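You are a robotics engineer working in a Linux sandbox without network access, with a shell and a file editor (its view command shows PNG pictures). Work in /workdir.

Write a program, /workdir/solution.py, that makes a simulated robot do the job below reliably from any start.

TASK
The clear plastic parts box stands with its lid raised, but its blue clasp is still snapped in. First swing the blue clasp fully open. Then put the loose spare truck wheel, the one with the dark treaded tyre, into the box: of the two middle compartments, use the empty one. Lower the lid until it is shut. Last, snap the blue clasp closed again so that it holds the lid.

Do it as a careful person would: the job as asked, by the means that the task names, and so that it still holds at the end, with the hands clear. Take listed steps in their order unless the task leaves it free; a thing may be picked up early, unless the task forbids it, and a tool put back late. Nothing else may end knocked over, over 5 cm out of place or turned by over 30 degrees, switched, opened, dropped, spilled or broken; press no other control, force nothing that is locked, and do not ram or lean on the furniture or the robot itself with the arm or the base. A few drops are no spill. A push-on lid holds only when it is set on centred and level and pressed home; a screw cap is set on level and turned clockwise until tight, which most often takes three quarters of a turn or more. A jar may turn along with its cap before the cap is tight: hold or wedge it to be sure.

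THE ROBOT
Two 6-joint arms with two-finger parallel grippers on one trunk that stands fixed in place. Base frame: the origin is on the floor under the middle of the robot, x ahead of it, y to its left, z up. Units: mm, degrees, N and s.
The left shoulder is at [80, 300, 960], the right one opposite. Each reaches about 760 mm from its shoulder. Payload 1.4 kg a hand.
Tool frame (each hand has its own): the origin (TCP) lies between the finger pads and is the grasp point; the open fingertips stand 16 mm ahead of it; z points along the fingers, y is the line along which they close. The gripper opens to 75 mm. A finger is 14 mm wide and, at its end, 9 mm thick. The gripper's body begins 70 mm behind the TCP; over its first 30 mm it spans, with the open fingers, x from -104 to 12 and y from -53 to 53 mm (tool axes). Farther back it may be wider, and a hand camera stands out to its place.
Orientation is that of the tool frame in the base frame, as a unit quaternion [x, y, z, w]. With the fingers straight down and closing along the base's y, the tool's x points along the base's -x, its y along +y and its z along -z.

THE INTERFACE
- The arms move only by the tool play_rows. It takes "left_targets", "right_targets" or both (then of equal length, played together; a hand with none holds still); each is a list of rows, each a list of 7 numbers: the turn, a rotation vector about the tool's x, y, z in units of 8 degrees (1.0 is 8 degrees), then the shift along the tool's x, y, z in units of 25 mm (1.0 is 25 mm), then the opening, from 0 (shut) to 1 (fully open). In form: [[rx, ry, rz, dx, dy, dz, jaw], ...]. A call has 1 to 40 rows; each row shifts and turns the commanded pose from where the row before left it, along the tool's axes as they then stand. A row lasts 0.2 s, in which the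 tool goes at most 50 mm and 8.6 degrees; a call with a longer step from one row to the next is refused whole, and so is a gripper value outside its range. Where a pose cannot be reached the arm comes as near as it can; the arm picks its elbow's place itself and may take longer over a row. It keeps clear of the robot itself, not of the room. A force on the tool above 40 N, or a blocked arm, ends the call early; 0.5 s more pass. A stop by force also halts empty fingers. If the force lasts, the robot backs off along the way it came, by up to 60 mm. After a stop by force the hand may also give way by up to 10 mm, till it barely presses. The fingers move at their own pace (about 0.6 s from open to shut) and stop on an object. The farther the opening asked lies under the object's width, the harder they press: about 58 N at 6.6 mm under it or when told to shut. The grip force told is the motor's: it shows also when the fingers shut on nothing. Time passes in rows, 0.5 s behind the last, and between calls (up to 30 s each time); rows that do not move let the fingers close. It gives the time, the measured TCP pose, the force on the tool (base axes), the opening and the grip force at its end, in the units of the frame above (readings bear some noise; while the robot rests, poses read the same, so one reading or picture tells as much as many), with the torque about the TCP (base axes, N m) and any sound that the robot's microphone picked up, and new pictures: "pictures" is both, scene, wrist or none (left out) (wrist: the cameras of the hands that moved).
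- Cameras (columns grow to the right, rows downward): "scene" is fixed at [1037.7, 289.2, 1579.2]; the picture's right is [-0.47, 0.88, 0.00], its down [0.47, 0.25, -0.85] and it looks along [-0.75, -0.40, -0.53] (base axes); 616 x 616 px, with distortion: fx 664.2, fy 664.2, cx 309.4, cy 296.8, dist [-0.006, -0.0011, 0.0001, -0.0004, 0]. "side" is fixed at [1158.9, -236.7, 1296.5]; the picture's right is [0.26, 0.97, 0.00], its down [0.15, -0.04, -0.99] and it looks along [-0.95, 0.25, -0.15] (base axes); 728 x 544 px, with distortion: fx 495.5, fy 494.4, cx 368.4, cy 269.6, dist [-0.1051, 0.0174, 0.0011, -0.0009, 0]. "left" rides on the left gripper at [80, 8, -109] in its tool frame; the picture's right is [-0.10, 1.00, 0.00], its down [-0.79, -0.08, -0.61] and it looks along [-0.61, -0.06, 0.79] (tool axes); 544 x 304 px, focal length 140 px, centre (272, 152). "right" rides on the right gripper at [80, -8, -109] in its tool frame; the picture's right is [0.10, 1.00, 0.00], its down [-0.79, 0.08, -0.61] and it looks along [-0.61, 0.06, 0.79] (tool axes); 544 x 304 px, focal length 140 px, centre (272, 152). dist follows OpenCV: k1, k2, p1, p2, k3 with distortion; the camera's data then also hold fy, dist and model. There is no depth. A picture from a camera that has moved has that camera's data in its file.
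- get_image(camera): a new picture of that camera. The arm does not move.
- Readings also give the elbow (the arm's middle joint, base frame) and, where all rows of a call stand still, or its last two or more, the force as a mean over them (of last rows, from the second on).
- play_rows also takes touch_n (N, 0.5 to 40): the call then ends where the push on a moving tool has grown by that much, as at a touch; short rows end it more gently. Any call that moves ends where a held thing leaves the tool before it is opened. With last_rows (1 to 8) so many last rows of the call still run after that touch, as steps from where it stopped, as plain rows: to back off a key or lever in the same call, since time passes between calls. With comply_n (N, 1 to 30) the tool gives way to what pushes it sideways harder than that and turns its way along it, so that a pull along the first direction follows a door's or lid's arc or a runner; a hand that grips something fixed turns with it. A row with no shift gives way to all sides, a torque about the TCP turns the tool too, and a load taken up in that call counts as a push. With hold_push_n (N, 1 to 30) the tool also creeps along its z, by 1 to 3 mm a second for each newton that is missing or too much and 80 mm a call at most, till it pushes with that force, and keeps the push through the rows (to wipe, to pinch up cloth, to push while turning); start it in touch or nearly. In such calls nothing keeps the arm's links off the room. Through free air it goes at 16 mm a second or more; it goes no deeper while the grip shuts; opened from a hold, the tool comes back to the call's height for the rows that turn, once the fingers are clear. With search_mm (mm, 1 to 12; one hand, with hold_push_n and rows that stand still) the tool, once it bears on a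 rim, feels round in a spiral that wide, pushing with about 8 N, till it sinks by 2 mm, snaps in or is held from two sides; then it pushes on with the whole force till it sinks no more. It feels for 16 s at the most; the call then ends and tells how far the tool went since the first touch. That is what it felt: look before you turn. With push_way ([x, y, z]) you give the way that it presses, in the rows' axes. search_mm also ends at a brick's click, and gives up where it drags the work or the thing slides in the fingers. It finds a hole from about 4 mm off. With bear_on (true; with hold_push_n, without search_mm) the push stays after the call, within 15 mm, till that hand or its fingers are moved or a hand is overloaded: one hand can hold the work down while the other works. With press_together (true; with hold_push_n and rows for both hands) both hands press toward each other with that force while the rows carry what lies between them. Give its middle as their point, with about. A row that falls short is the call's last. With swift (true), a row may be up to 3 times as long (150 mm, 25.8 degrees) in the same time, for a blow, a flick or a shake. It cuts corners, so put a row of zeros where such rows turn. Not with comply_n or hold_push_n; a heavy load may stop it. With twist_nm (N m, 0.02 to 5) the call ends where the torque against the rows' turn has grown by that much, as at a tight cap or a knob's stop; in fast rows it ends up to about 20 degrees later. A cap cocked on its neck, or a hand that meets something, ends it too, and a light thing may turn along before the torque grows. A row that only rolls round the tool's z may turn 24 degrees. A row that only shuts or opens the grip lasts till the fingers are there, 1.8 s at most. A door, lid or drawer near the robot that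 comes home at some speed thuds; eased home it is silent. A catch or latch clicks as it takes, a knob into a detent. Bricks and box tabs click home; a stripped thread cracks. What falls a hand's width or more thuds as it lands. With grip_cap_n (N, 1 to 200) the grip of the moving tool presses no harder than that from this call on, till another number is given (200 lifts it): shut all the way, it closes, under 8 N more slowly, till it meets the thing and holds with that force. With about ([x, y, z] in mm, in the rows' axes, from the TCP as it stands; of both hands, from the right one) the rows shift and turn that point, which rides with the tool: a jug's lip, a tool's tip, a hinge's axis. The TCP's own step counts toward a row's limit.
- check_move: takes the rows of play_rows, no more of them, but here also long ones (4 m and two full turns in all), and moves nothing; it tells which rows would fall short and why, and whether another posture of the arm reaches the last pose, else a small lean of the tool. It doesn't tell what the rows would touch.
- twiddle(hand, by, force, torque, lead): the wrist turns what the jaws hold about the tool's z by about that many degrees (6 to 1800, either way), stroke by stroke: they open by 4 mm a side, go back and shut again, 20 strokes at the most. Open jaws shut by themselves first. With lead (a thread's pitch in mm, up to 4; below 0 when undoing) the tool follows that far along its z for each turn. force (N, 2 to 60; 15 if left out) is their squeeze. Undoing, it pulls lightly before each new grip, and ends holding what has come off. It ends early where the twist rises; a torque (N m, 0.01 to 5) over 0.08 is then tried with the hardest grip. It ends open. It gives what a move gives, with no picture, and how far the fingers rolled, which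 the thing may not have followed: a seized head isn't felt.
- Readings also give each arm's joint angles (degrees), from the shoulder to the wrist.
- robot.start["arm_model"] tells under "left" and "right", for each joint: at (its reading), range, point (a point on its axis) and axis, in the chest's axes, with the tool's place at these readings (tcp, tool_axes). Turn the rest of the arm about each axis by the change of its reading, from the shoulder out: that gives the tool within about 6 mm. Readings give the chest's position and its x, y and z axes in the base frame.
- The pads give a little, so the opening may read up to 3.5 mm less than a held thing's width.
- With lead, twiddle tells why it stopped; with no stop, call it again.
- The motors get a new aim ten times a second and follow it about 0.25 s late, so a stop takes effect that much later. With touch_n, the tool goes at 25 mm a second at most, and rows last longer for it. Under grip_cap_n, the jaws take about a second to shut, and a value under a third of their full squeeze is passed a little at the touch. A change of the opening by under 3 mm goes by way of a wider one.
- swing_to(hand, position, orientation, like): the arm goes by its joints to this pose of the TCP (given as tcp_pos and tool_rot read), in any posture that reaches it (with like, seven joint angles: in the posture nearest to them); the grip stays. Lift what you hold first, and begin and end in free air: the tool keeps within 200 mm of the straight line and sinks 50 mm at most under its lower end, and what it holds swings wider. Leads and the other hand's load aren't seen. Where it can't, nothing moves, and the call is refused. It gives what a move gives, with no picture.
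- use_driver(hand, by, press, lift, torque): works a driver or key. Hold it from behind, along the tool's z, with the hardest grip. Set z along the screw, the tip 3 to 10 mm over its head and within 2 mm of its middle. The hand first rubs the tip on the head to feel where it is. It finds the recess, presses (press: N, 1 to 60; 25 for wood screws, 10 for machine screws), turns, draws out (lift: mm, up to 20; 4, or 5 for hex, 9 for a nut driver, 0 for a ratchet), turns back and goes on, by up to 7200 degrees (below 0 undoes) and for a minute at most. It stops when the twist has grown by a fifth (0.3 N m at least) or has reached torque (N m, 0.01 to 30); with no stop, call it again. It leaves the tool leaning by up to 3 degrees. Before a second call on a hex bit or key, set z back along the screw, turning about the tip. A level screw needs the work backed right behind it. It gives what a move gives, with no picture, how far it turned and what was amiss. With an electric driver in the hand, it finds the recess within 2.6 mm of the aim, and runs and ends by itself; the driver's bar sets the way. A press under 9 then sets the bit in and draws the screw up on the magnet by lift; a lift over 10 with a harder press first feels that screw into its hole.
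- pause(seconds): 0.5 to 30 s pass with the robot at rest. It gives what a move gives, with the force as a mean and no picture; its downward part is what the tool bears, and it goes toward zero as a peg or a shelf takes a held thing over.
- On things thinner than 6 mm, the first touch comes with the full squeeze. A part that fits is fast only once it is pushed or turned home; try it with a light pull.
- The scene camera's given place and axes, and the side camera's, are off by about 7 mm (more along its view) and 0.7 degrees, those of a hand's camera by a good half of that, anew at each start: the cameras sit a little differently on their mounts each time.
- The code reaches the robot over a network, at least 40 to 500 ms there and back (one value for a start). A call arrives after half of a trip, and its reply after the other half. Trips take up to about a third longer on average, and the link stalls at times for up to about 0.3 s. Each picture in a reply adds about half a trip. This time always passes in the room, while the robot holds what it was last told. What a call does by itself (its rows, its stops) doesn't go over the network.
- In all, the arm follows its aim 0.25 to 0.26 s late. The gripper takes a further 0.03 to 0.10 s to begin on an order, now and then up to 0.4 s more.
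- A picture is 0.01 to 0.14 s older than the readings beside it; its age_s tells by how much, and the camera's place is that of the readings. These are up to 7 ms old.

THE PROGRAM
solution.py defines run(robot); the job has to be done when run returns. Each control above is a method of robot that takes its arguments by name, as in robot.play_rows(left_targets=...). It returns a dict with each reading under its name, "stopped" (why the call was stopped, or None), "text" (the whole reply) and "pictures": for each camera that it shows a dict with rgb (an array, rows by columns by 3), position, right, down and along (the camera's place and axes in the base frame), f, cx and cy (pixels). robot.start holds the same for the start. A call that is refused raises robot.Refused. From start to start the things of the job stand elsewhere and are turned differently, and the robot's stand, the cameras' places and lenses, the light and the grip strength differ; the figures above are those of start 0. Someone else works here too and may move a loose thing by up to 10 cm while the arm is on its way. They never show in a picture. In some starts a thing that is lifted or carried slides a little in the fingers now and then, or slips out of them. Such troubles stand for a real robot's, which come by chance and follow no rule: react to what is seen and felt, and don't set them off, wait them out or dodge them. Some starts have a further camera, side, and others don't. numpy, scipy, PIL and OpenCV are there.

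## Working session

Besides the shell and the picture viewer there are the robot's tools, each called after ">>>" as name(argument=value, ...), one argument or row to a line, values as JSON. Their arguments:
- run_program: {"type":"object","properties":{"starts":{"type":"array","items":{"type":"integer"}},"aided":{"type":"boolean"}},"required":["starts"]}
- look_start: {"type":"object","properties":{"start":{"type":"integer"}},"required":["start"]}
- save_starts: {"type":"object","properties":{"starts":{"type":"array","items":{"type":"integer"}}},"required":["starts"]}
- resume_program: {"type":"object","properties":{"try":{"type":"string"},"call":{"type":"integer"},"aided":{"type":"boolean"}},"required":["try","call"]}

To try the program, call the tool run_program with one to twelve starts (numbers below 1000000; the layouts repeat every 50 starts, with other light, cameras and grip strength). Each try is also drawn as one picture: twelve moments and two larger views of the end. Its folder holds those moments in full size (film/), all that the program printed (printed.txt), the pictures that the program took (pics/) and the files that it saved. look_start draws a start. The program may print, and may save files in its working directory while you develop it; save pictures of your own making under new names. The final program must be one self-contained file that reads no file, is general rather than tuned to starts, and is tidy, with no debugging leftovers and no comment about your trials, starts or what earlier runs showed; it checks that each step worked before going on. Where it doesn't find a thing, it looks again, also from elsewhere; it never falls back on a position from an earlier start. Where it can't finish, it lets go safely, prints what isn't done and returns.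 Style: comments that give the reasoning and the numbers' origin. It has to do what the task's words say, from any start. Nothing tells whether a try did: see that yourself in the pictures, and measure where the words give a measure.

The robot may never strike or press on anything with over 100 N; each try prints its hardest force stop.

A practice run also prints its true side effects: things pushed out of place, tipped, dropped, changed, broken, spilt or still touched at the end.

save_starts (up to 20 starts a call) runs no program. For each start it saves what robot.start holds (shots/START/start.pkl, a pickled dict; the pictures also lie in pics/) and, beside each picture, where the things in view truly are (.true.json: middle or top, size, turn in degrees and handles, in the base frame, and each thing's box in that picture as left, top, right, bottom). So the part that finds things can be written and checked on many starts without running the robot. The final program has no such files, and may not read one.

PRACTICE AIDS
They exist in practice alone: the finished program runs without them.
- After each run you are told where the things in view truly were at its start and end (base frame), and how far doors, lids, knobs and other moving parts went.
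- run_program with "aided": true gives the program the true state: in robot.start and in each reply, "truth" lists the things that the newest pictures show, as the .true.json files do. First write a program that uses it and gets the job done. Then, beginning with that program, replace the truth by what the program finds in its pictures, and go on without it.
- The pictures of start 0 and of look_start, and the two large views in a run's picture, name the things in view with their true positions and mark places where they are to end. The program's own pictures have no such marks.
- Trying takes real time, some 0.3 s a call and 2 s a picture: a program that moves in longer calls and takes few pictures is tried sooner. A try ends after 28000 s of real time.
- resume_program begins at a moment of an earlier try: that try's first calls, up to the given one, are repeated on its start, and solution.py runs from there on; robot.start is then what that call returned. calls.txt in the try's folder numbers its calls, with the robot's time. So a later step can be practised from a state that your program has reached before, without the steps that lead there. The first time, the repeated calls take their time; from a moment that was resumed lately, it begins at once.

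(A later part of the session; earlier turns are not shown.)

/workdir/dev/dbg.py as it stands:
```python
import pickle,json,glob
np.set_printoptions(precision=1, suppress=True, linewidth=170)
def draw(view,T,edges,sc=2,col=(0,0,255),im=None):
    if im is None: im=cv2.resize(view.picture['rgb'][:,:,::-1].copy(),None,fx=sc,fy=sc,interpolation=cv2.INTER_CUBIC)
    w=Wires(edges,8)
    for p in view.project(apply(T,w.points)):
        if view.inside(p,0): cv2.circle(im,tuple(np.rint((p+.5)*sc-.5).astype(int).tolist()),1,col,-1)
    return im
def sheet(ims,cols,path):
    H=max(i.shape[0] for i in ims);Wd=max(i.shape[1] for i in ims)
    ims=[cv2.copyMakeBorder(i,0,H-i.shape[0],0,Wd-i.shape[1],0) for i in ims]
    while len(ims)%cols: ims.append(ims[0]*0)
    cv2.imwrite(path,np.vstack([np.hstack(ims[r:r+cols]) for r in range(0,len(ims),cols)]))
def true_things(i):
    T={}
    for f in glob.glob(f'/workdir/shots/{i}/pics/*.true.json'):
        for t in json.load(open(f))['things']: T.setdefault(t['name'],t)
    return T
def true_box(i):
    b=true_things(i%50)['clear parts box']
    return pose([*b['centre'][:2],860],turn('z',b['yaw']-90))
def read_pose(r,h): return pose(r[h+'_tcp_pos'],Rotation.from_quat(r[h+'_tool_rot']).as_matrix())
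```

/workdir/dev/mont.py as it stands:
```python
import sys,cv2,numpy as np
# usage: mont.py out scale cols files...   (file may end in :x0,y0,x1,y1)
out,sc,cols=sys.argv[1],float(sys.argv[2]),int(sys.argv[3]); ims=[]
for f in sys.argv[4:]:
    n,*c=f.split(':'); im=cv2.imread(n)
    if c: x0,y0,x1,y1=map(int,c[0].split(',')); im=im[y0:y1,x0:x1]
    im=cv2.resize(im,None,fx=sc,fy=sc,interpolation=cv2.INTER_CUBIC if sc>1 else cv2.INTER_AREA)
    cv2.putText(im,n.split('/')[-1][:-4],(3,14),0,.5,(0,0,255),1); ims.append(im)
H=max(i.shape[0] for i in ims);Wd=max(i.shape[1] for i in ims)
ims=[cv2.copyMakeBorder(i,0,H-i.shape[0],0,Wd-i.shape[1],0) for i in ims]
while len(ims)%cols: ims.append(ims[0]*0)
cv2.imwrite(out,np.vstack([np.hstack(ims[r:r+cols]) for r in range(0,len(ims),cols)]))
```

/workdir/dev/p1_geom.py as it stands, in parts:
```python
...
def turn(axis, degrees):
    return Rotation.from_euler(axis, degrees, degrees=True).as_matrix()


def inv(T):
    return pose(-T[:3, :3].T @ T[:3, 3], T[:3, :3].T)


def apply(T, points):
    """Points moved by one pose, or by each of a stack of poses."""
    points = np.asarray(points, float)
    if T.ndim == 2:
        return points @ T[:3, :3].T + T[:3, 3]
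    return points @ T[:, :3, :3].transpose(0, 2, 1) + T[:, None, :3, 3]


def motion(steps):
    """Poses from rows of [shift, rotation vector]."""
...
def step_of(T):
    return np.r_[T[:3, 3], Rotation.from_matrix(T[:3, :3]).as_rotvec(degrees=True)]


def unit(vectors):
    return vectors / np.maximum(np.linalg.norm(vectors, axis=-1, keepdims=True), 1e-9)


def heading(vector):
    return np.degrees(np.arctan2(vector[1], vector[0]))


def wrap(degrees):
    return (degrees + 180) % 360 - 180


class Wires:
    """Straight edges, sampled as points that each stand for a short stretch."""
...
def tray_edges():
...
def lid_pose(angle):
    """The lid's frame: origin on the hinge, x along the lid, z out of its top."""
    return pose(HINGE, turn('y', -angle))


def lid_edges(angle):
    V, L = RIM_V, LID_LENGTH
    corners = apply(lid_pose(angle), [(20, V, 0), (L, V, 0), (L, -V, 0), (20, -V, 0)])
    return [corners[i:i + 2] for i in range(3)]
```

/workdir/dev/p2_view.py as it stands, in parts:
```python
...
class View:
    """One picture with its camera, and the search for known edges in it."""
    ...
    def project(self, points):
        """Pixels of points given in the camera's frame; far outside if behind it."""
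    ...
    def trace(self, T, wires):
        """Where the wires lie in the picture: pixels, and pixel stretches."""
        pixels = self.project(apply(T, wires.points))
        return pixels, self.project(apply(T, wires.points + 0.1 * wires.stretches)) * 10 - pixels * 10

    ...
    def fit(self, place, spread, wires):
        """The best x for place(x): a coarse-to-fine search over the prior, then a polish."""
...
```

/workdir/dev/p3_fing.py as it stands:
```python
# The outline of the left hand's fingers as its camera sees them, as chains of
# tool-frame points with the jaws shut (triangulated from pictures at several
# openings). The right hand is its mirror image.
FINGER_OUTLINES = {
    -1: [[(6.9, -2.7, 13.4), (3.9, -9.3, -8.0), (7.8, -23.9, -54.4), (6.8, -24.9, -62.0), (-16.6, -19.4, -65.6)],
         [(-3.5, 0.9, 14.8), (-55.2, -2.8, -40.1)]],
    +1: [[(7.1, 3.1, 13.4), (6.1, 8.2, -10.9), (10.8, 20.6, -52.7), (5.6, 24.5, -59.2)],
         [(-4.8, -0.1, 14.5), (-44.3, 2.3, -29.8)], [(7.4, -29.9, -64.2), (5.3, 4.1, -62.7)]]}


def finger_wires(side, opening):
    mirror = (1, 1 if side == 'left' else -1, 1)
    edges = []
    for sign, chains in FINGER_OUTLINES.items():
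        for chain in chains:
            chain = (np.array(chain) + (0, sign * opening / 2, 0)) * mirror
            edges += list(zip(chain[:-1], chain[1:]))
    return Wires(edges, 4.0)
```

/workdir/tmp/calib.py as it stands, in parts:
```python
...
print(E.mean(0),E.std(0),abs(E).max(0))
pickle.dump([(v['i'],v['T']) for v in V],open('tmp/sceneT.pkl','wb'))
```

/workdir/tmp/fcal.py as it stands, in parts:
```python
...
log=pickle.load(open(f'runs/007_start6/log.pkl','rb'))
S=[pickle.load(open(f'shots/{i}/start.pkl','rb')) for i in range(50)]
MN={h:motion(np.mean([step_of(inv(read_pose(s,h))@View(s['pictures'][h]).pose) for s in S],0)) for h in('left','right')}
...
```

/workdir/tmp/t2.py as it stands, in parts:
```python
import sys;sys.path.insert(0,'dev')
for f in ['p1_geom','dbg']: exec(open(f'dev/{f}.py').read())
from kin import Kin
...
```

```bash
cd /workdir; cat > dev/p4_arm.py <<'E'
# -------------------------------------------------------------------- arms

def hand_axes(yaw, pitch, roll=0.0):
    """Tool axes with the fingers leaning `pitch` from straight down toward `yaw`."""
    return turn('z', yaw) @ turn('y', 180 - pitch) @ turn('z', roll)


def between(a, b, shift, spin):
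    """Poses on the straight way from a to b, at most `shift` mm and `spin` degrees apart."""
    move, rotation = b[:3, 3] - a[:3, 3], step_of(inv(a) @ b)[3:]
    n = int(np.ceil(max(np.linalg.norm(move) / shift, np.linalg.norm(rotation) / spin, 1e-3)))
    return [pose(a[:3, 3] + move * k / n, a[:3, :3] @ motion(np.r_[0, 0, 0, rotation * k / n])[:3, :3])
            for k in range(1, n + 1)]


class Chain:
    """An arm's kinematics, to pick poses and ways that its joints can take."""

    def __init__(self, start, side):
        model = start['arm_model'][side]
        chest = pose(start['chest position'], np.array(start['chest axes']).T)
        self.used = [i for i, axis in enumerate(model['axis']) if any(axis)]
        self.axes = unit(np.array(model['axis'])[self.used] @ chest[:3, :3].T)
        self.points = apply(chest, model['point'])[self.used]
        self.rest = np.array(model['at'])[self.used]
        self.low, self.high = np.array(model['range'])[self.used].T
        self.tool = chest @ pose(model['tcp'], Rotation.from_matrix(np.array(model['tool_axes']).T).as_matrix())
        self.base = self.points[0]

    def forward(self, joints):
        """The tool's pose, and each joint's axis and place."""
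        turns = Rotation.from_rotvec(self.axes * (joints - self.rest)[:, None], degrees=True).as_matrix()
        T, axes, points = np.eye(4), [], []
        for R, axis, point in zip(turns, self.axes, self.points):
            axes.append(T[:3, :3] @ axis)
            points.append(apply(T, point))
            T = T @ pose(point - R @ point, R)
        return T @ self.tool, np.array(axes), np.array(points)

    def solve(self, goal):
        """Joints for a pose, and the degrees left to the nearest limit (below 0: out of reach)."""
        joints = self.rest.copy()
        joints[0] += self.axes[0, 2] * wrap(heading(goal[:3, 3] - self.base) - heading(self.tool[:3, 3] - self.base))
        for _ in range(25):
            T, axes, points = self.forward(joints)
            # A radian counts as 200 mm, the length of the hand.
            miss = np.r_[goal[:3, 3] - T[:3, 3], 200 * np.radians(step_of(goal @ inv(T))[3:])]
            if np.linalg.norm(miss) < 0.1:
                return joints, min((joints - self.low).min(), (self.high - joints).min())
            J = np.vstack([np.cross(axes, T[:3, 3] - points).T, 200 * axes.T])
            change = np.degrees(np.linalg.solve(J.T @ J + 30 * np.eye(6), J.T @ miss))
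            joints = joints + change * min(1, 25 / abs(change).max())
        return joints, -np.linalg.norm(miss)


class Arm:
    """One arm. Goals are true poses in the base frame; `error` turns a reading into one."""

    def __init__(self, robot, side):
        self.robot, self.side = robot, side
        self.chain = Chain(robot.start, side)
        self.take(robot.start)
        self.aim = self.read.copy()
        self.error = np.eye(4)
        self.jaw = 75.0
        self.told_mount = inv(self.read) @ View(robot.start['pictures'][side]).pose
        self.mount, self.mount_fits = self.told_mount, []
        self.located = False

    def take(self, reply):
        side = self.side
        self.reply = reply
        self.read = pose(reply[side + '_tcp_pos'], Rotation.from_quat(reply[side + '_tool_rot']).as_matrix())
        self.opening = reply[side + '_gripper_width']
        self.force = np.array(reply[side + '_contact_force'])

    @property
    def pose(self):
        return self.read @ self.error

    def margin(self, goal):
        return self.chain.solve(goal @ inv(self.error))[1]

    def play(self, aims, jaw=None, **options):
        """Send the aim along these poses. False if the arm was stopped or fell short."""
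        self.jaw = self.jaw if jaw is None else jaw
        for first in range(0, len(aims), 40):
            rows = []
            for aim in aims[first:first + 40]:
                step = step_of(inv(self.aim) @ aim)
                rows.append([*(step[3:] / 8).tolist(), *(step[:3] / 25).tolist(), self.jaw / 75])
                self.aim = aim
            self.take(self.robot.play_rows(**{self.side + '_targets': rows}, **options))
            short = any(key.startswith(self.side + ' hand') for key in self.reply)
            if self.reply['stopped'] or short:
                self.aim = self.read.copy()
                return False
        return True

    def follow(self, goals, speed=25.0, jaw=None, **options):
        """Straight from goal to goal, `speed` mm a row."""
        aims = [self.aim]
        for goal in goals:
            aims += between(aims[-1], goal @ inv(self.error), speed, min(7.0, speed / 1.5))
        return self.play(aims[1:], jaw, **options)

    def travel(self, goal, jaw=None):
        """Through free air by the joints, so that no limit is met on the way."""
        start, end = self.chain.solve(self.aim)[0], self.chain.solve(goal @ inv(self.error))[0]
        n = int(abs(end - start).max() / 3.5) + 2
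        eased = (1 - np.cos(np.linspace(0, np.pi, n + 1)[1:])) / 2
        goals = [self.chain.forward(start + (end - start) * s)[0] @ self.error for s in eased]
        return self.follow(goals[:-1] + [goal], 40.0, jaw)

    def grip(self, jaw, force=200, rows=4):
        self.play([self.aim] * rows, jaw, grip_cap_n=force)

    def nudge(self, shift, speed=8.0, **options):
        """Shift the aim, keeping whatever lead it has over the soft joints."""
        return self.play(between(self.aim, pose(shift) @ self.aim, speed, 7.0), **options)

    def settle(self, goal, tolerance=1.0, tries=5):
        """Work off the few mm by which friction leaves the tool short of a goal."""
        for _ in range(tries):
            miss = goal[:3, 3] - self.pose[:3, 3]
            if np.linalg.norm(miss) < tolerance:
                break
            self.nudge(miss * min(0.9, 8 / np.linalg.norm(miss)))
        return np.linalg.norm(goal[:3, 3] - self.pose[:3, 3])

    def picture(self):
        return self.robot.get_image(camera=self.side)['pictures'][self.side]

    def calibrate(self, picture):
        """Find the camera's true seat (some 4 mm off) from the empty fingers' outline."""
        x, _, _, share = View(picture, outline_lines).fit(
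            lambda x: inv(self.told_mount) @ motion(x), (4, 3, 4, 0.3, 0.3, 0.3), finger_wires(self.side, self.opening))
        if share > 0.5:
            self.mount_fits.append(x)
            mount = inv(motion(np.median(self.mount_fits, 0))) @ self.told_mount
            self.error = self.error @ self.mount @ inv(mount) if self.located else self.error
            self.mount = mount

    def locate(self, box, wires, picture=None):
        """Learn the hand's true pose from the box's rims. Gives the view and the box in it, or None."""
        view = View(picture or self.picture())
        in_tool = inv(self.pose) @ box

        def place(x):
            return inv(self.mount) @ motion(x) @ in_tool

        for shift, spin in [(6, 1.5)] * self.located + [(14, 3.5)] * 2:
            x, covariance, found, share = view.fit(place, [shift] * 3 + [spin] * 3, wires)
            self.quality = (found, share, np.sqrt(np.trace(covariance[:3, :3])), x)
            if found > 250 and share > 0.33:
                self.error = self.error @ inv(motion(x))
                self.located = True
                return view, place(x)
        return None


E
cat > dev/hook.py <<'E'
import pickle
np.set_printoptions(precision=1, suppress=True, linewidth=170)
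LOG=[];_F=open('dbg.txt','w')
def say(*a):
    print(*a,file=_F,flush=True)
class Rec:
    def __init__(s,robot): s._r=robot;s.start=robot.start;s.Refused=robot.Refused;LOG.append(dict(robot.start,call='start'));s.n=0
    def __getattr__(s,name):
        f=getattr(s._r,name)
        def g(**k):
            r=f(**k);s.n+=1;LOG.append(dict(r,call=name,args=k,n=s.n))
            ex={a:b for a,b in r.items() if not any(a.endswith(e) for e in('tcp_pos','tool_rot','contact_force','ft_torque','gripper_width','gripper_force','joint angles','elbow','mean force','z of')) and a not in('text','pictures','truth','time_s','chest position','chest axes','taken') and b}
            if ex: say('   !call',s.n,ex)
            return r
        return g
def save_log(): pickle.dump(LOG,open('log.pkl','wb'))
def truth(r,name):
    for t in r.get('truth',[]):
        if name in t['name']: return t
def truth_box(r):
    b=truth(r,'clear parts box')
    return pose([*b['centre'][:2],860],turn('z',b['yaw']-90))
def state():
    t={}
    for r in LOG:
        for x in r.get('truth',[]): t[x['name']]=x
    g=lambda n,k:t.get(n,{}).get(k)
    return 'clasp %s lid %s box %s %s wheel %s'%(g('parts box clasp','now'),g('parts box lid','now'),g('clear parts box','centre'),g('clear parts box','yaw'),g('spare truck wheel','centre'))
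E
cat > mk.sh <<'E'
#!/bin/bash
# experiment build: library + hook + stdin
cd /workdir; cat dev/p1_geom.py dev/p2_view.py dev/p3_fing.py dev/p4_arm.py $EXTRA dev/hook.py - > solution.py; python3 -m py_compile solution.py
E
chmod +x mk.sh; ./mk.sh <<'E'
def run(robot):
    robot=Rec(robot)
    try: go(robot)
    finally: save_log()
def go(robot):
    B=truth_box(robot.start)
    L=Arm(robot,'left');Rr=Arm(robot,'right')
    T=Wires(tray_edges());TL=Wires(tray_edges()+lid_edges(85))
    G=lambda p,yaw,pitch,roll=0:B@pose(p,hand_axes(yaw,pitch,roll))
    def rep(A,tag,W=None):
        q=''
        if W: A.locate(B,W);q=(int(A.quality[0]),round(float(A.quality[1]),2),A.quality[3])
        say(robot.n,tag,'at',(inv(B)@A.pose)[:3,3],'lead',B[:3,:3].T@(A.aim[:3,3]-A.read[:3,3]),'F',B[:3,:3].T@A.force,'w',A.opening,q,state() if W else '')
    for A in (L,Rr): A.calibrate(robot.start['pictures'][A.side])
    L.follow([pose((0,0,80))@L.pose])
    L.travel(G((185,50,100),180,15));rep(L,'over',TL)
    L.follow([G((163,50,65),180,15)],jaw=40);rep(L,'near',TL)
    L.settle(G((158,50,62),180,15));rep(L,'near',TL)
    g=G((156,50,44),180,15)
    L.nudge(g[:3,3]-L.pose[:3,3],5);rep(L,'down')
    for i in range(3): L.settle(g,tries=1);rep(L,'settle')
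    rep(L,'at',TL)
    L.grip(0,30,6);rep(L,'grip',TL)
    P=B@pose((146.7,50,22))
    a0=L.aim.copy()
    for a in (10,20,30,40,50,60):
        L.play(between(L.aim,P@pose(rotation=turn('y',a))@inv(P)@a0,5,4));rep(L,'turn%d'%a,TL)
    L.grip(45);rep(L,'open',TL)
    L.nudge(B[:3,:3]@[20,0,40]);rep(L,'away',TL)
    L.travel(G((220,0,120),180,30),75)
    # lid
    Rr.follow([pose((-50,0,80))@Rr.pose])
    Rr.travel(G((-60,170,180),-100,40));rep(Rr,'r',TL)
    def lid(a,r,v,pitch):
        # fingers lean by pitch from the lid's length toward -v
        return B@lid_pose(a)@pose((r,v,0),turn('y',90)@hand_axes(-90,pitch))
    say('margins',[round(Rr.margin(lid(a,270,80,65))) for a in range(85,-1,-10)])
    Rr.travel(lid(85,285,125,65));rep(Rr,'r2',TL)
    Rr.follow([lid(85,270,80,65)],10);rep(Rr,'r3',TL)
    Rr.grip(0,10,6);rep(Rr,'grip',TL)
    last=85
    for a in (70,55,40,25):
        Rr.follow([lid(x,270,80,65) for x in np.linspace(last,a,6)],15);last=a;rep(Rr,'lid%d'%a,Wires(tray_edges()+lid_edges(a)))
        Rr.grip(50);robot.pause(seconds=1);rep(Rr,' open',T)
        Rr.grip(0,10,6)
E
```

```text
(no output)
```

>>> run_program(
  starts=[2],
  aided=true,
)

```text
start 2: the program ran to its end; ended at 152 s after 66 calls; force stops 0; side effects: parts box lid is still touched; picture: runs/008_start2/film.png
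truly, at the start (base frame, mm): parts box clasp middle [457.0, 70.0, 891.0], turned to 0.0 degrees (shut 0.0, open 70.0); spare truck wheel middle [626.0, 257.0, 874.0], turned -167.0 degrees; middle right compartment top [542.0, -57.0, 863.0], turned -148.0 degrees; parts box lid middle [650.0, -145.0, 1042.0], turned to 85.0 degrees (shut 0.0, open 105.0); washer middle [494.0, 58.0, 865.0], turned -147.0 degrees; nut middle [579.0, 96.0, 868.0], turned -147.0 degrees; nut middle [568.0, 71.0, 868.0], turned -122.0 degrees; washer middle [491.0, 24.0, 865.0], turned -147.0 degrees; nut middle [558.0, 45.0, 868.0], turned -97.0 degrees; washer middle [489.0, -11.0, 865.0], turned -147.0 degrees; clear parts box middle [580.0, -33.0, 878.0], turned -148.0 degrees; blue spare wheel hub middle [666.0, -115.0, 873.0], turned -127.0 degrees; ball bearing middle [612.0, -25.0, 867.0], turned -147.0 degrees; grey spare wheel hub middle [671.0, -65.0, 873.0], turned -147.0 degrees; ball bearing middle [626.0, 8.0, 867.0], turned -147.0 degrees; sponge middle [795.0, -300.0, 876.0]
truly, at the end (base frame, mm): parts box clasp middle [433.0, 73.0, 882.0], turned to 57.6 degrees (shut 0.0, open 70.0); spare truck wheel middle [626.0, 257.0, 874.0], turned -167.0 degrees; middle right compartment top [523.0, -57.0, 863.0], turned -147.0 degrees; parts box lid middle [567.0, -42.0, 959.0], turned to 24.7 degrees (shut 0.0, open 105.0); washer middle [472.0, 23.0, 865.0], turned -146.0 degrees; washer middle [470.0, -11.0, 865.0], turned -146.0 degrees; washer middle [474.0, 58.0, 865.0], turned -146.0 degrees; nut middle [558.0, 96.0, 868.0], turned -146.0 degrees; nut middle [549.0, 71.0, 868.0], turned -121.0 degrees; nut middle [539.0, 46.0, 868.0], turned -96.0 degrees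; clear parts box middle [561.0, -32.0, 878.0], turned -147.0 degrees; ball bearing middle [593.0, -24.0, 867.0], turned -146.0 degrees; ball bearing middle [607.0, 9.0, 867.0], turned -146.0 degrees; grey spare wheel hub middle [652.0, -63.0, 873.0], turned -146.0 degrees; blue spare wheel hub middle [649.0, -113.0, 873.0], turned -125.0 degrees; white USB test lamp middle [797.0, 198.0, 864.0], turned 105.0 degrees
truly, parts that move: parts box clasp turns from 0 (shut) to 70 (open) degrees: 0 at the start, 0 to 57.6 on the way, 57.6 at the end; parts box lid turns from 0 (shut) to 105 (open) degrees: 85 at the start, 20.2 to 85.2 on the way, 24.7 at the end
```

```bash
cd /workdir; cat runs/008_start2/dbg.txt | sed 's/wheel.*//; s/array//; s/, 878.0//' | cut -c1-230
```

```text
3 over at [185.5  52.8 105.8] lead [-3.8 -0.  -2.7] F [ 5.1  2.3 -2. ] w 74.8 (507, 0.47, ([ 4. ,  2.8,  2.1,  0.3,  1.5, -0.5])) clasp 0.0 lid 85.0 box [580.0, -33.0] -148.0 
5 near at [167.2  50.7  66. ] lead [-2.8 -0.8 -2.4] F [ 9.1  3.5 -1.5] w 39.7 (522, 0.45, ([-1.7, -0.1, -0.9, -0.2,  0.8, -0.3])) clasp 0.0 lid 85.0 box [580.0, -33.0] -148.0 
11 near at [158.3  50.1  59.1] lead [-0.9 -0.1  1.2] F [ 0.6 -0.1 -0.5] w 39.7 (541, 0.45, ([ 0.2, -0.2, -0.4, -0.1, -0.1, -0. ])) clasp 0.0 lid 85.0 box [580.0, -33.0] -148.0 
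12 down at [154.9  49.2  51.3] lead [ 0.2  0.7 -6. ] F [ 5.3  2.6 -0.5] w 39.7  
13 settle at [155.6  50.1  43.9] lead [ 0.5  0.5 -5.2] F [ 0.  -1.3  2. ] w 39.7  
13 settle at [155.6  50.1  43.9] lead [ 0.5  0.5 -5.2] F [ 0.  -1.3  2. ] w 39.7  
13 settle at [155.6  50.1  43.9] lead [ 0.5  0.5 -5.2] F [ 0.  -1.3  2. ] w 39.7  
14 at at [155.6  50.5  44.3] lead [ 0.5  0.5 -5.2] F [ 0.  -1.3  2. ] w 39.7 (490, 0.4, ([ 0.1,  0.4,  0.4,  0.1, -0.1,  0.1])) clasp 0.0 lid 85.0 box [580.0, -33.0] -148.0 
16 grip at [155.6  50.1  43.7] lead [ 0.4  0.5 -4.9] F [1.6 0.7 1.3] w 21.1 (511, 0.42, ([ 0.1, -0.4, -0.3,  0.1,  0.1, -0.1])) clasp 0.0 lid 85.0 box [580.0, -33.0] -148.0 
18 turn10 at [158.9  50.2  42.1] lead [-0.2  0.3 -3.9] F [-4.  -2.7  2.9] w 21.1 (504, 0.43, ([ 0.5, -0.1,  1.1, -0. , -0.3, -0.3])) clasp 9.0 lid 84.9 box [580.0, -33.0] -148.0 
20 turn20 at [162.7  50.   39.8] lead [-0.2 -0.3 -2.7] F [-4.9 -4.6  2.1] w 21.1 (494, 0.43, ([-0.2, -0.8,  1.8, -0.3,  0.3, -0.4])) clasp 18.8 lid 84.9 box [580.0, -33.0] -148.0 
22 turn30 at [164.8  51.8  36.9] lead [-0.2  0.  -1.6] F [-4.6 -5.4  0.8] w 21.1 (373, 0.33, ([ 1. ,  2.1,  0.6,  1. , -0.8,  0.4])) clasp 28.7 lid 84.8 box [580.0, -33.0] -148.0 
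24 turn40 at [167.9  50.1  34.1] lead [-0.3  2.  -0.3] F [-3.2 -1.9  0.6] w 21.1 (409, 0.38, ([ 0.8,  0.2,  1.9, -0.9, -0.5, -0.6])) clasp 38.2 lid 84.8 box [580.0, -33.0] -148.0 
26 turn50 at [166.5  57.3  34.8] lead [-2.3  0.8  0.9] F [-2.1 -1.4  0.8] w 21.1 (429, 0.4, ([ 7.7,  6. , -0.7,  0.6, -9.4,  0.1])) clasp 47.7 lid 84.2 box [578.0, -32.0] -148.0 
28 turn60 at [168.3  57.1  30.3] lead [-2.1  0.9  2.1] F [-1.1  0.5  2.7] w 21.1 (307, 0.29, ([ 4.5, 24.9,  3.4,  3.9, -9.2,  2.1])) clasp 57.4 lid 84.1 box [577.0, -32.0] -148.0 
30 open at [167.   58.   33.6] lead [-0.6  0.2 -1.3] F [-0.3  1.1  2.2] w 44.5 (338, 0.31, ([ 4.6, 17.5,  2.8,  1.8, -8.9,  1.3])) clasp 57.4 lid 84.1 box [577.0, -32.0] -148.0 
32 away at [180.9  55.8  71.7] lead [1.5 0.2 0.6] F [-4.  -1.6 -2.8] w 44.5 (514, 0.47, ([ 1.4, -2.3, -4. , -0.8,  4.5, -0.6])) clasp 57.4 lid 84.1 box [577.0, -32.0] -148.0 
36 r at [-65.6 170.6 169. ] lead [ 1.  -1.9  6.2] F [ 0.4  1.  -2.2] w 75.0 (715, 0.55, ([-1.4,  4.2, -5.2, -0.8, -2.2,  2.8])) clasp 57.4 lid 84.1 box [577.0, -32.0] -148.0 
margins [56, 63, 71, 72, 62, 53, 46, 38, 19]
38 r2 at [-116.5  133.4  311.3] lead [-0.2  0.3 10.5] F [ 2.9  2.6 -5.6] w 75.0 (439, 0.87, ([-2.8, -2.2,  8.3, -0.6,  0. , -1. ])) clasp 57.4 lid 84.1 box [577.0, -32.0] -148.0 
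40 r3 at [-124.8   75.1  297.9] lead [-0.6 -3.9 -0.2] F [ 3.2  4.6 -2.3] w 75.0 (330, 0.83, ([ -4. ,   4.5, -11.6,   1. ,   0. ,  -0.3])) clasp 57.4 lid 84.1 box [577.0, -32.0] -148.0 
42 grip at [-120.4   74.2  302.2] lead [ 0.8 -2.6 -1. ] F [1.  3.1 0.3] w 2.8 (276, 0.74, ([ 3.4, -5.5,  2.1, -0.4,  0.2,  1.1])) clasp 57.4 lid 85.2 box [577.0, -32.0] -148.0 
44 lid70 at [-52.8  73.  286.5] lead [2.5 3.2 1. ] F [-1.6 -6.4  4.5] w 2.8 (646, 0.85, ([-0.6, -2.3, -4.6,  0.3, -0.4,  0.7])) clasp 57.4 lid 70.3 box [575.0, -33.0] -148.0 
47  open at [-53.2  74.6 286.1] lead [0.8 2.2 2.5] F [-1.9 -4.4  2. ] w 50.0 (471, 0.96, ([-0. ,  2.4,  0.7,  0.2, -0.1, -0.2])) clasp 57.4 lid 70.3 box [575.0, -33.0] -148.0 
50 lid55 at [  7.6  76.3 252.5] lead [3.1 1.2 3.7] F [-0.4 -6.3  3.2] w 2.7 (884, 0.83, ([-0.3, -0.9, -3.1,  0.3,  0.1,  0.8])) clasp 57.5 lid 54.8 box [572.0, -33.0] -148.0 
53  open at [ 10.7  76.5 252.7] lead [0.4 1.3 4.5] F [-0.2 -4.   1.7] w 49.8 (676, 0.89, ([ 0.7,  0.3,  0.8, -0. , -0.1,  0.2])) clasp 57.5 lid 49.4 box [572.0, -33.0] -148.0 
56 lid40 at [ 59.5  75.4 207.4] lead [ 1.6 -2.7  0.8] F [-1.5  2.2  0.7] w 2.6 (1063, 0.82, ([ 0.6, -0.5, -7.9, -0.1,  0.3,  0.4])) clasp 57.5 lid 40.1 box [566.0, -33.0] -147.0 
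59  open at [ 60.1  75.8 208.3] lead [ 1.1 -2.7  0.8] F [ 0.3 -0.2  1.1] w 49.9 (863, 0.89, ([ 0.4,  0.6,  0.6,  0. , -0.2,  0.1])) clasp 57.5 lid 35.1 box [566.0, -33.0] -147.0 
62 lid25 at [ 98.4  75.1 149.7] lead [ 1.  -1.6 -1.3] F [-0.1  0.2  2.9] w 2.6 (998, 0.78, ([ 0.8, -1.8, -6.9,  0. ,  0.1,  0.5])) clasp 57.5 lid 25.1 box [561.0, -32.0] -147.0 
65  open at [ 97.8  75.8 150.8] lead [ 0.8 -1.6 -1.4] F [-0.5  1.4  1. ] w 50.2 (778, 0.79, ([-0.5,  1.2,  0.5,  0.2,  0. ,  0. ])) clasp 57.6 lid 20.2 box [561.0, -32.0] -147.0 
```

View /workdir/runs/008_start2/film.png

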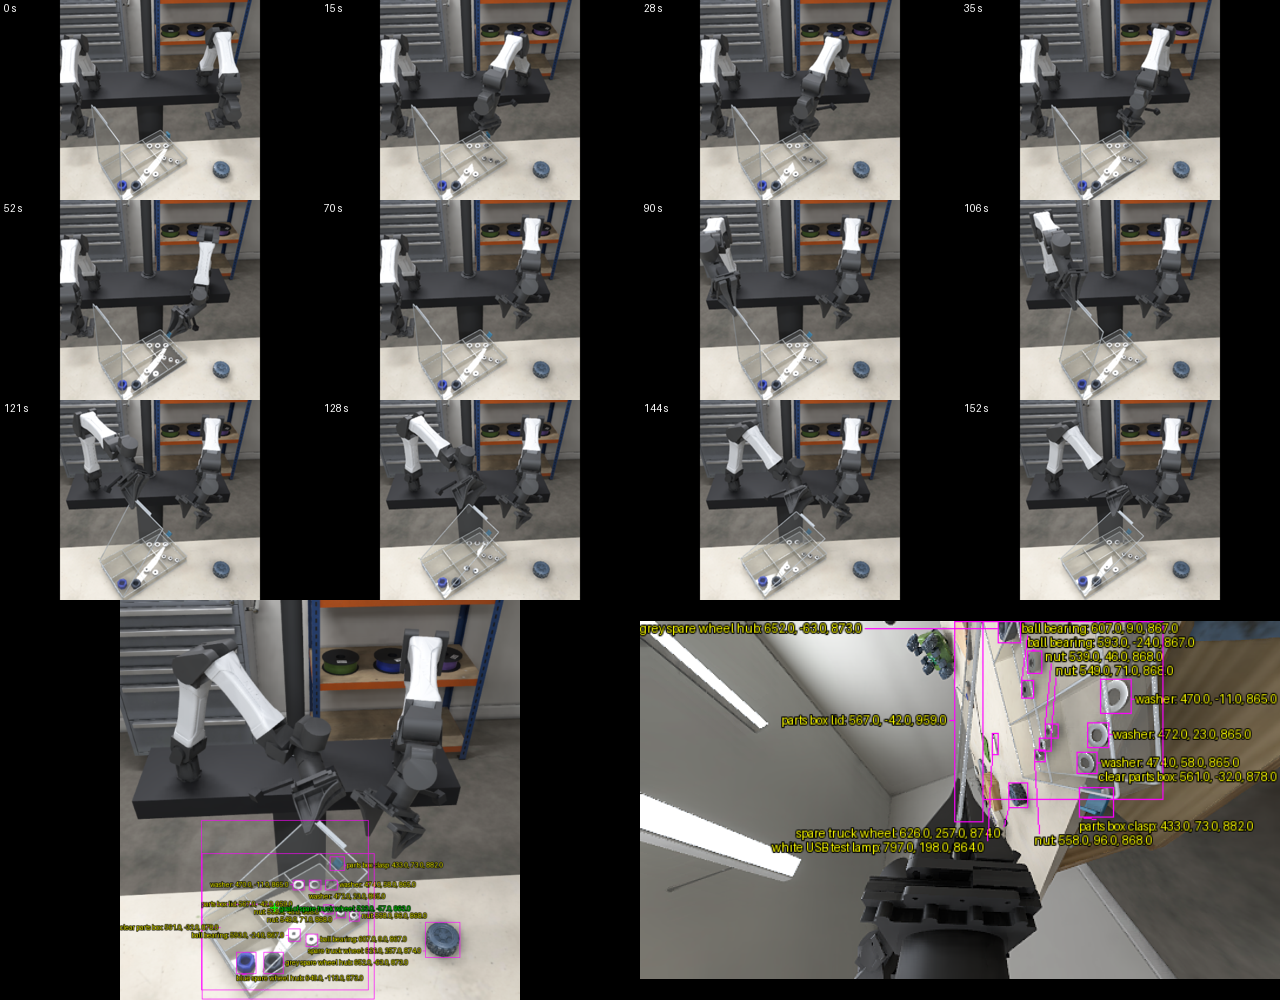

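```bash
cd /workdir
ls runs/008_start2/pics | grep png | tr '\n' ' '; P=runs/008_start2/pics; python3 dev/mont.py tmp/a.png 4 4 $P/016_left.png:215,90,335,180 $P/022_left.png:215,90,335,180 $P/026_left.png:215,90,335,180 $P/032_left.png:215,60,335,150 $P/065_right.png:340,100,460,190 $P/062_right.png:220,60,340,150 $P/038_right.png:215,100,335,190 $P/059_right.png:340,50,460,140
```

```text
000_left.png 000_right.png 000_scene.png 000_side.png 004_left.png 006_left.png 013_left.png 017_left.png 020_left.png 022_left.png 025_left.png 027_left.png 030_left.png 032_left.png 035_left.png 037_left.png 040_left.png 045_right.png 048_right.png 050_right.png 053_right.png 055_right.png 059_right.png 063_right.png 067_right.png 071_right.png 075_right.png 079_right.png 083_right.png [ WARN:0@0.012] global loadsave.cpp:275 findDecoder imread_('runs/008_start2/pics/016_left.png'): can't open/read file: check file path/integrity
Traceback (most recent call last):
  File "/workdir/dev/mont.py", line 6, in <module>
    if c: x0,y0,x1,y1=map(int,c[0].split(',')); im=im[y0:y1,x0:x1]
                                                   ~~^^^^^^^^^^^^^
TypeError: 'NoneType' object is not subscriptable
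```

View /workdir/tmp/a.png

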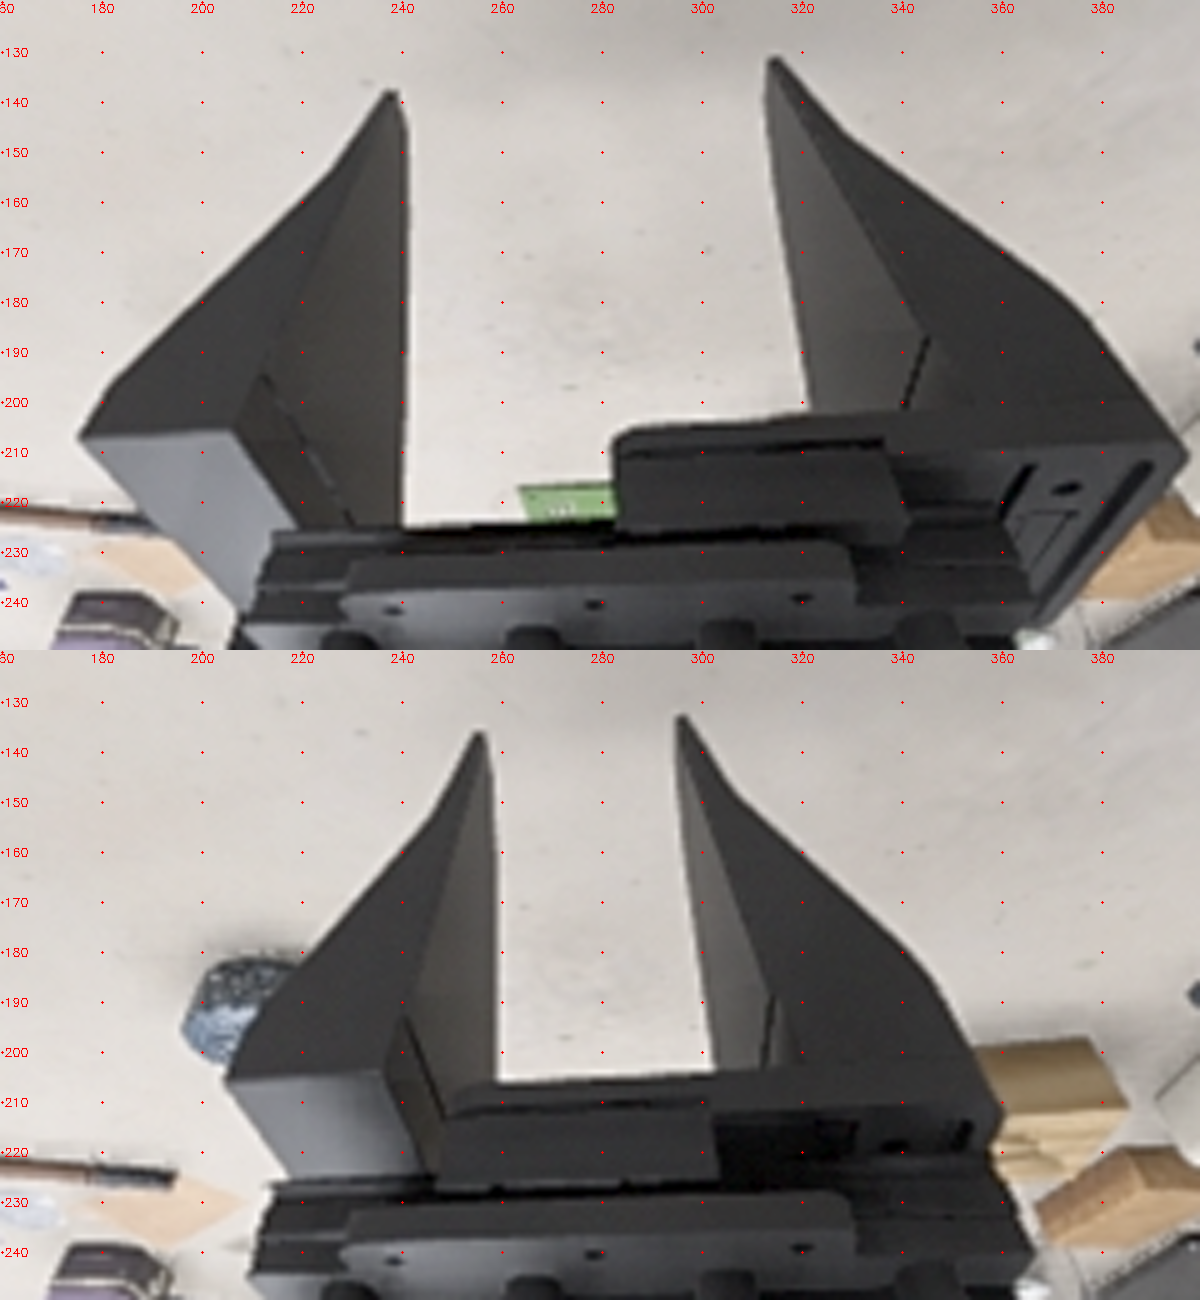

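```bash
cd /workdir; P=runs/008_start2/pics; python3 dev/mont.py tmp/a.png 4 4 $P/017_left.png:215,90,325,170 $P/025_left.png:215,90,325,170 $P/030_left.png:215,90,325,170 $P/040_left.png:215,60,325,140 $P/083_right.png:385,120,495,200 $P/079_right.png:230,50,340,130 $P/048_right.png:215,100,325,180 $P/045_right.png:100,200,210,280 && echo ok
```

```text
ok
```

View /workdir/tmp/a.png

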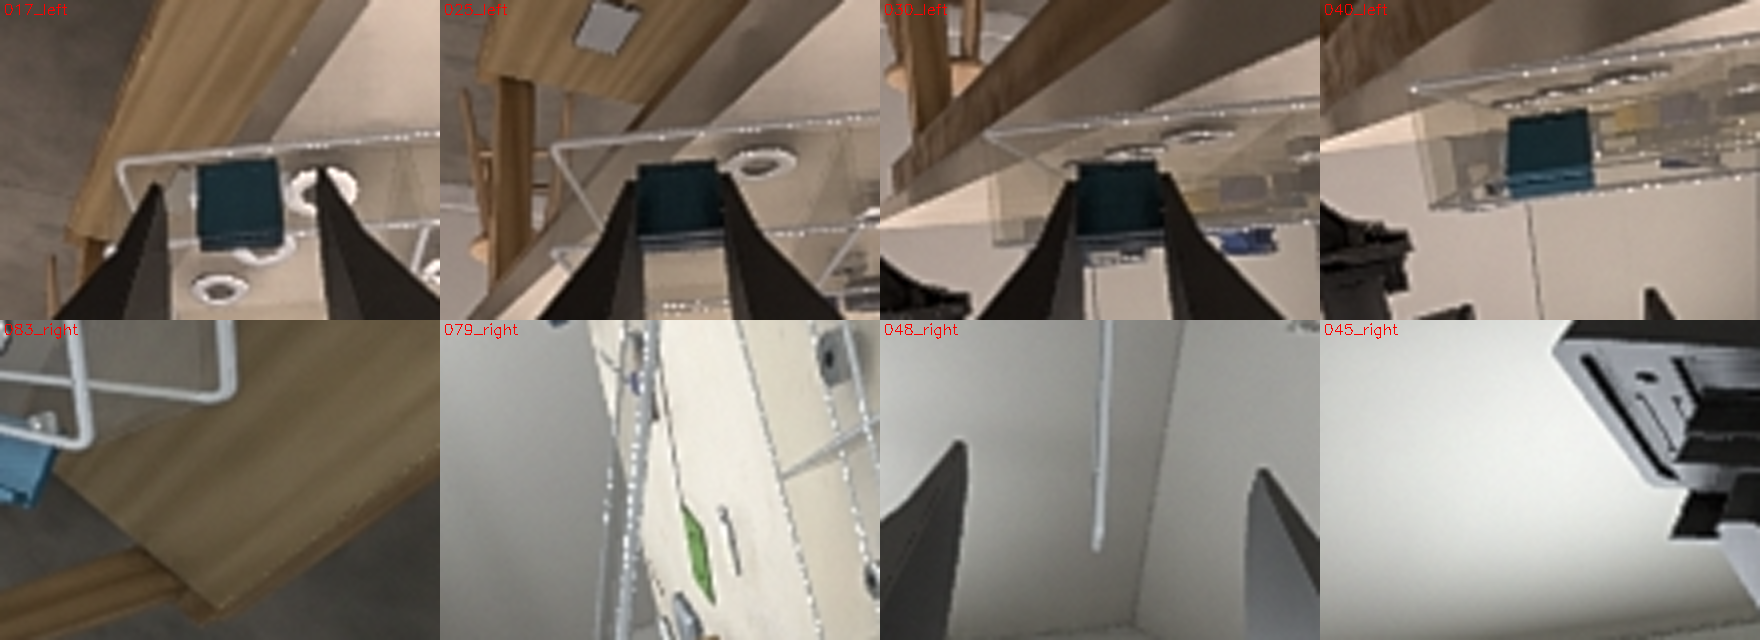

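```bash
cd /workdir; cat > tmp/t.py <<'E'
for f in ['p1_geom','p2_view','dbg']: exec(open(f'dev/{f}.py').read())
TS=pickle.load(open('tmp/sceneT.pkl','rb'))
u,z=np.meshgrid(np.arange(135,165,.25),np.arange(50,10,-.25));acc=[];lid=[];top=[];flo=[]
vv,rr=np.meshgrid(np.arange(-100,100,.25),np.arange(305,270,-.25))
for i,T in TS:
    v=View(pickle.load(open(f'shots/{i}/start.pkl','rb'))['pictures']['scene'])
    a=v.rgb;m=((a[...,2]-a[...,0])/(a[...,2]+a[...,0]+20)).astype('f4')
    sm=lambda im,P:cv2.remap(im,*v.project(apply(T,P)).astype('f4').transpose(2,0,1),cv2.INTER_LINEAR)
    for vq in (41,59): acc.append(np.clip(sm(m,np.dstack([u,u*0+vq,z]))/.25,0,1))
    n=(inv(T)[:3,3]-[-119,0,322]);n/=np.linalg.norm(n)
    if abs(n[0])>.4: lid.append(sm(v.lines,apply(lid_pose(85),np.dstack([rr,vv,rr*0]))))
    U,V=np.meshgrid(np.arange(-150,170,.5),np.arange(100,-100,-.5))
    flo.append(sm(a,np.dstack([U,V,U*0+7])))
im=(np.percentile(acc,15,axis=0)*255).astype('u1');im=cv2.cvtColor(cv2.resize(im,None,fx=3,fy=3),cv2.COLOR_GRAY2BGR)
for a in range(135,165,5):
    cv2.putText(im,str(a),((a-135)*12,10),0,.35,(0,0,255))
    for b in range(50,10,-5): cv2.circle(im,((a-135)*12,(50-b)*12),1,(0,0,255),-1);cv2.putText(im,str(b),(0,(50-b)*12+4),0,.35,(0,255,0))
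l=np.median([x-np.median(x) for x in lid],0);l=cv2.cvtColor(np.clip(l*10+60,0,255).astype('u1'),cv2.COLOR_GRAY2BGR)
for a in range(-100,100,20): cv2.putText(l,str(a),((a+100)*4,10),0,.35,(0,0,255));cv2.line(l,((a+100)*4,10),((a+100)*4,20),(0,0,255))
for a in range(300,270,-5): cv2.putText(l,str(a),(0,(305-a)*4+4),0,.35,(0,255,0))
f=np.median(flo,0)[...,::-1].astype('u1');f=cv2.copyMakeBorder(f,0,0,0,160,0)
sheet([np.hstack([cv2.copyMakeBorder(im,0,60,0,0,0),np.vstack([l,f])])],1,'tmp/a.png')
E
python3 tmp/t.py
```

```text
(no output)
```

View /workdir/tmp/a.png

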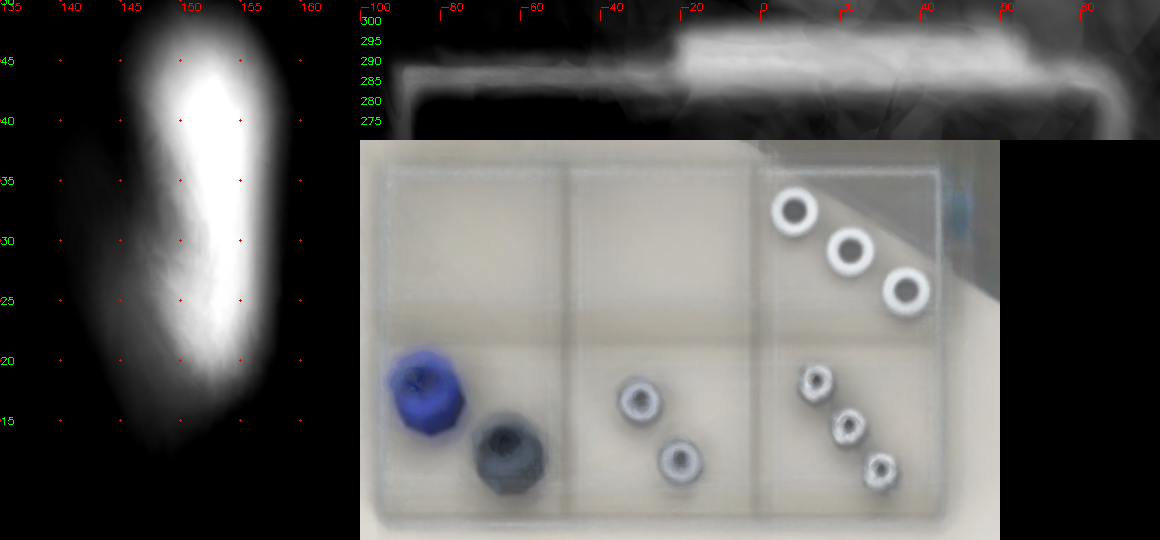

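```bash
cd /workdir
./mk.sh <<'E'
def run(robot):
    robot=Rec(robot)
    try: go(robot)
    finally: save_log()
def go(robot):
    B=truth_box(robot.start)
    L=Arm(robot,'left');Rr=Arm(robot,'right')
    T=Wires(tray_edges());TL=Wires(tray_edges()+lid_edges(85));T0=Wires(tray_edges()+lid_edges(0))
    G=lambda p,yaw,pitch,roll=0:B@pose(p,hand_axes(yaw,pitch,roll))
    def rep(A,tag,W=None):
        q=''
        if W: ok=A.locate(B,W);q='%s %d %.2f %s'%(bool(ok),A.quality[0],A.quality[1],A.quality[3])
        say(robot.n,tag,'at',(inv(B)@A.pose)[:3,3],'F',B[:3,:3].T@A.force,'w',A.opening,q,state() if W else '')
    for A in (L,Rr): A.calibrate(robot.start['pictures'][A.side])
    L.follow([pose((0,0,80))@L.pose])
    L.travel(G((185,50,100),180,20));rep(L,'over',TL)
    P=pose((146.7,50,22))
    def on_clasp(th,pt,pitch):
        return B@pose(apply(P@pose(rotation=turn('y',th)),np.array([pt[0]-146.7,0,pt[1]-22])),hand_axes(180,pitch))@pose((-1,0,-14))
    def stroke(th,by,pitch,force,pt,W):
        g=on_clasp(th,pt,pitch)
        L.follow([g@pose((0,0,-25))],15,jaw=40);rep(L,'near',W)
        L.follow([g@pose((0,0,-4))],6);L.settle(g);rep(L,'at')
        L.grip(0,force,6);rep(L,'grip')
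        L.play([B@P@pose(rotation=turn('y',a))@inv(B@P)@L.aim for a in np.linspace(0,by,12)[1:]]);rep(L,'turned')
        L.grip(40)
        L.nudge(-25*L.pose[:3,2])
    stroke(0,38,20,15,(153,31),TL)
    stroke(36,42,20,8,(153,32),TL)
    L.follow([G((200,50,80),180,30)]);rep(L,'opened',TL)
    L.travel(G((280,-80,120),190,30),75)
    Rr.follow([pose((-50,0,80))@Rr.pose])
    Rr.travel(G((-60,170,180),-100,40));rep(Rr,'r',TL)
    def lid(a,ins,w,slant=25,up=0):
        # lower fingertip is ins mm under the lid's side edge
        R=turn('x',slant)@turn('y',90)@hand_axes(-90,75)
        return B@lid_pose(a)@pose((262,90,-1.3+up),R)@pose((0,-w/2*np.sign(R[2,1])*-1,-15+ins))
    say('axes',(inv(B)@lid(0,10,26)).round(2)[:3])
    say('margins',[round(Rr.margin(lid(a,25,26))) for a in (85,70,55,40,25,10,0)])
    Rr.travel(lid(85,-25,26));rep(Rr,'r2',TL)
    Rr.follow([lid(85,25,26,up=-5)],10);Rr.settle(lid(85,25,26,up=-5),2);Rr.grip(26);rep(Rr,'r3',TL)
    Rr.follow([lid(x,25,26) for x in np.linspace(85,10,26)],15);rep(Rr,'lid10',Wires(tray_edges()+lid_edges(10)))
    Rr.follow([lid(4,14,26)],4);Rr.settle(lid(4,14,26));rep(Rr,'lid4',Wires(tray_edges()+lid_edges(4)))
    Rr.follow([lid(1.8,10,26)],3);Rr.settle(lid(1.8,10,26));rep(Rr,'lid2',T0)
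    for i in range(4):
        Rr.nudge(B[:3,:3]@[0,5,-.5],2.5);rep(Rr,'out',T0)
    Rr.nudge(B[:3,:3]@[0,30,30]);Rr.travel(G((0,200,150),-100,40));rep(Rr,'r',T0)
    L.travel(G((200,50,80),180,30));rep(L,'look',T0)
    stroke(70,-35,58,10,(155,35),T0)
    L.follow([G((195,50,60),180,40)],jaw=0);rep(L,'look',T0)
    def push(th,gap):
        return on_clasp(th,(155.5+gap,36),52)@pose((5.5,0,-.5))
    L.follow([push(38,10)],8);L.settle(push(38,10));rep(L,'pre',T0)
    for th,gap in ((35,2),(25,1),(15,0),(7,0),(0,0),(0,-3),(0,-6)):
        L.nudge(push(th,gap)[:3,3]-L.pose[:3,3],2);rep(L,'push%d'%th,T0)
    L.nudge(B[:3,:3]@[30,0,20]);L.follow([G((170,50,90),180,15)]);rep(L,'end',T0)
E
```

```text
(no output)
```

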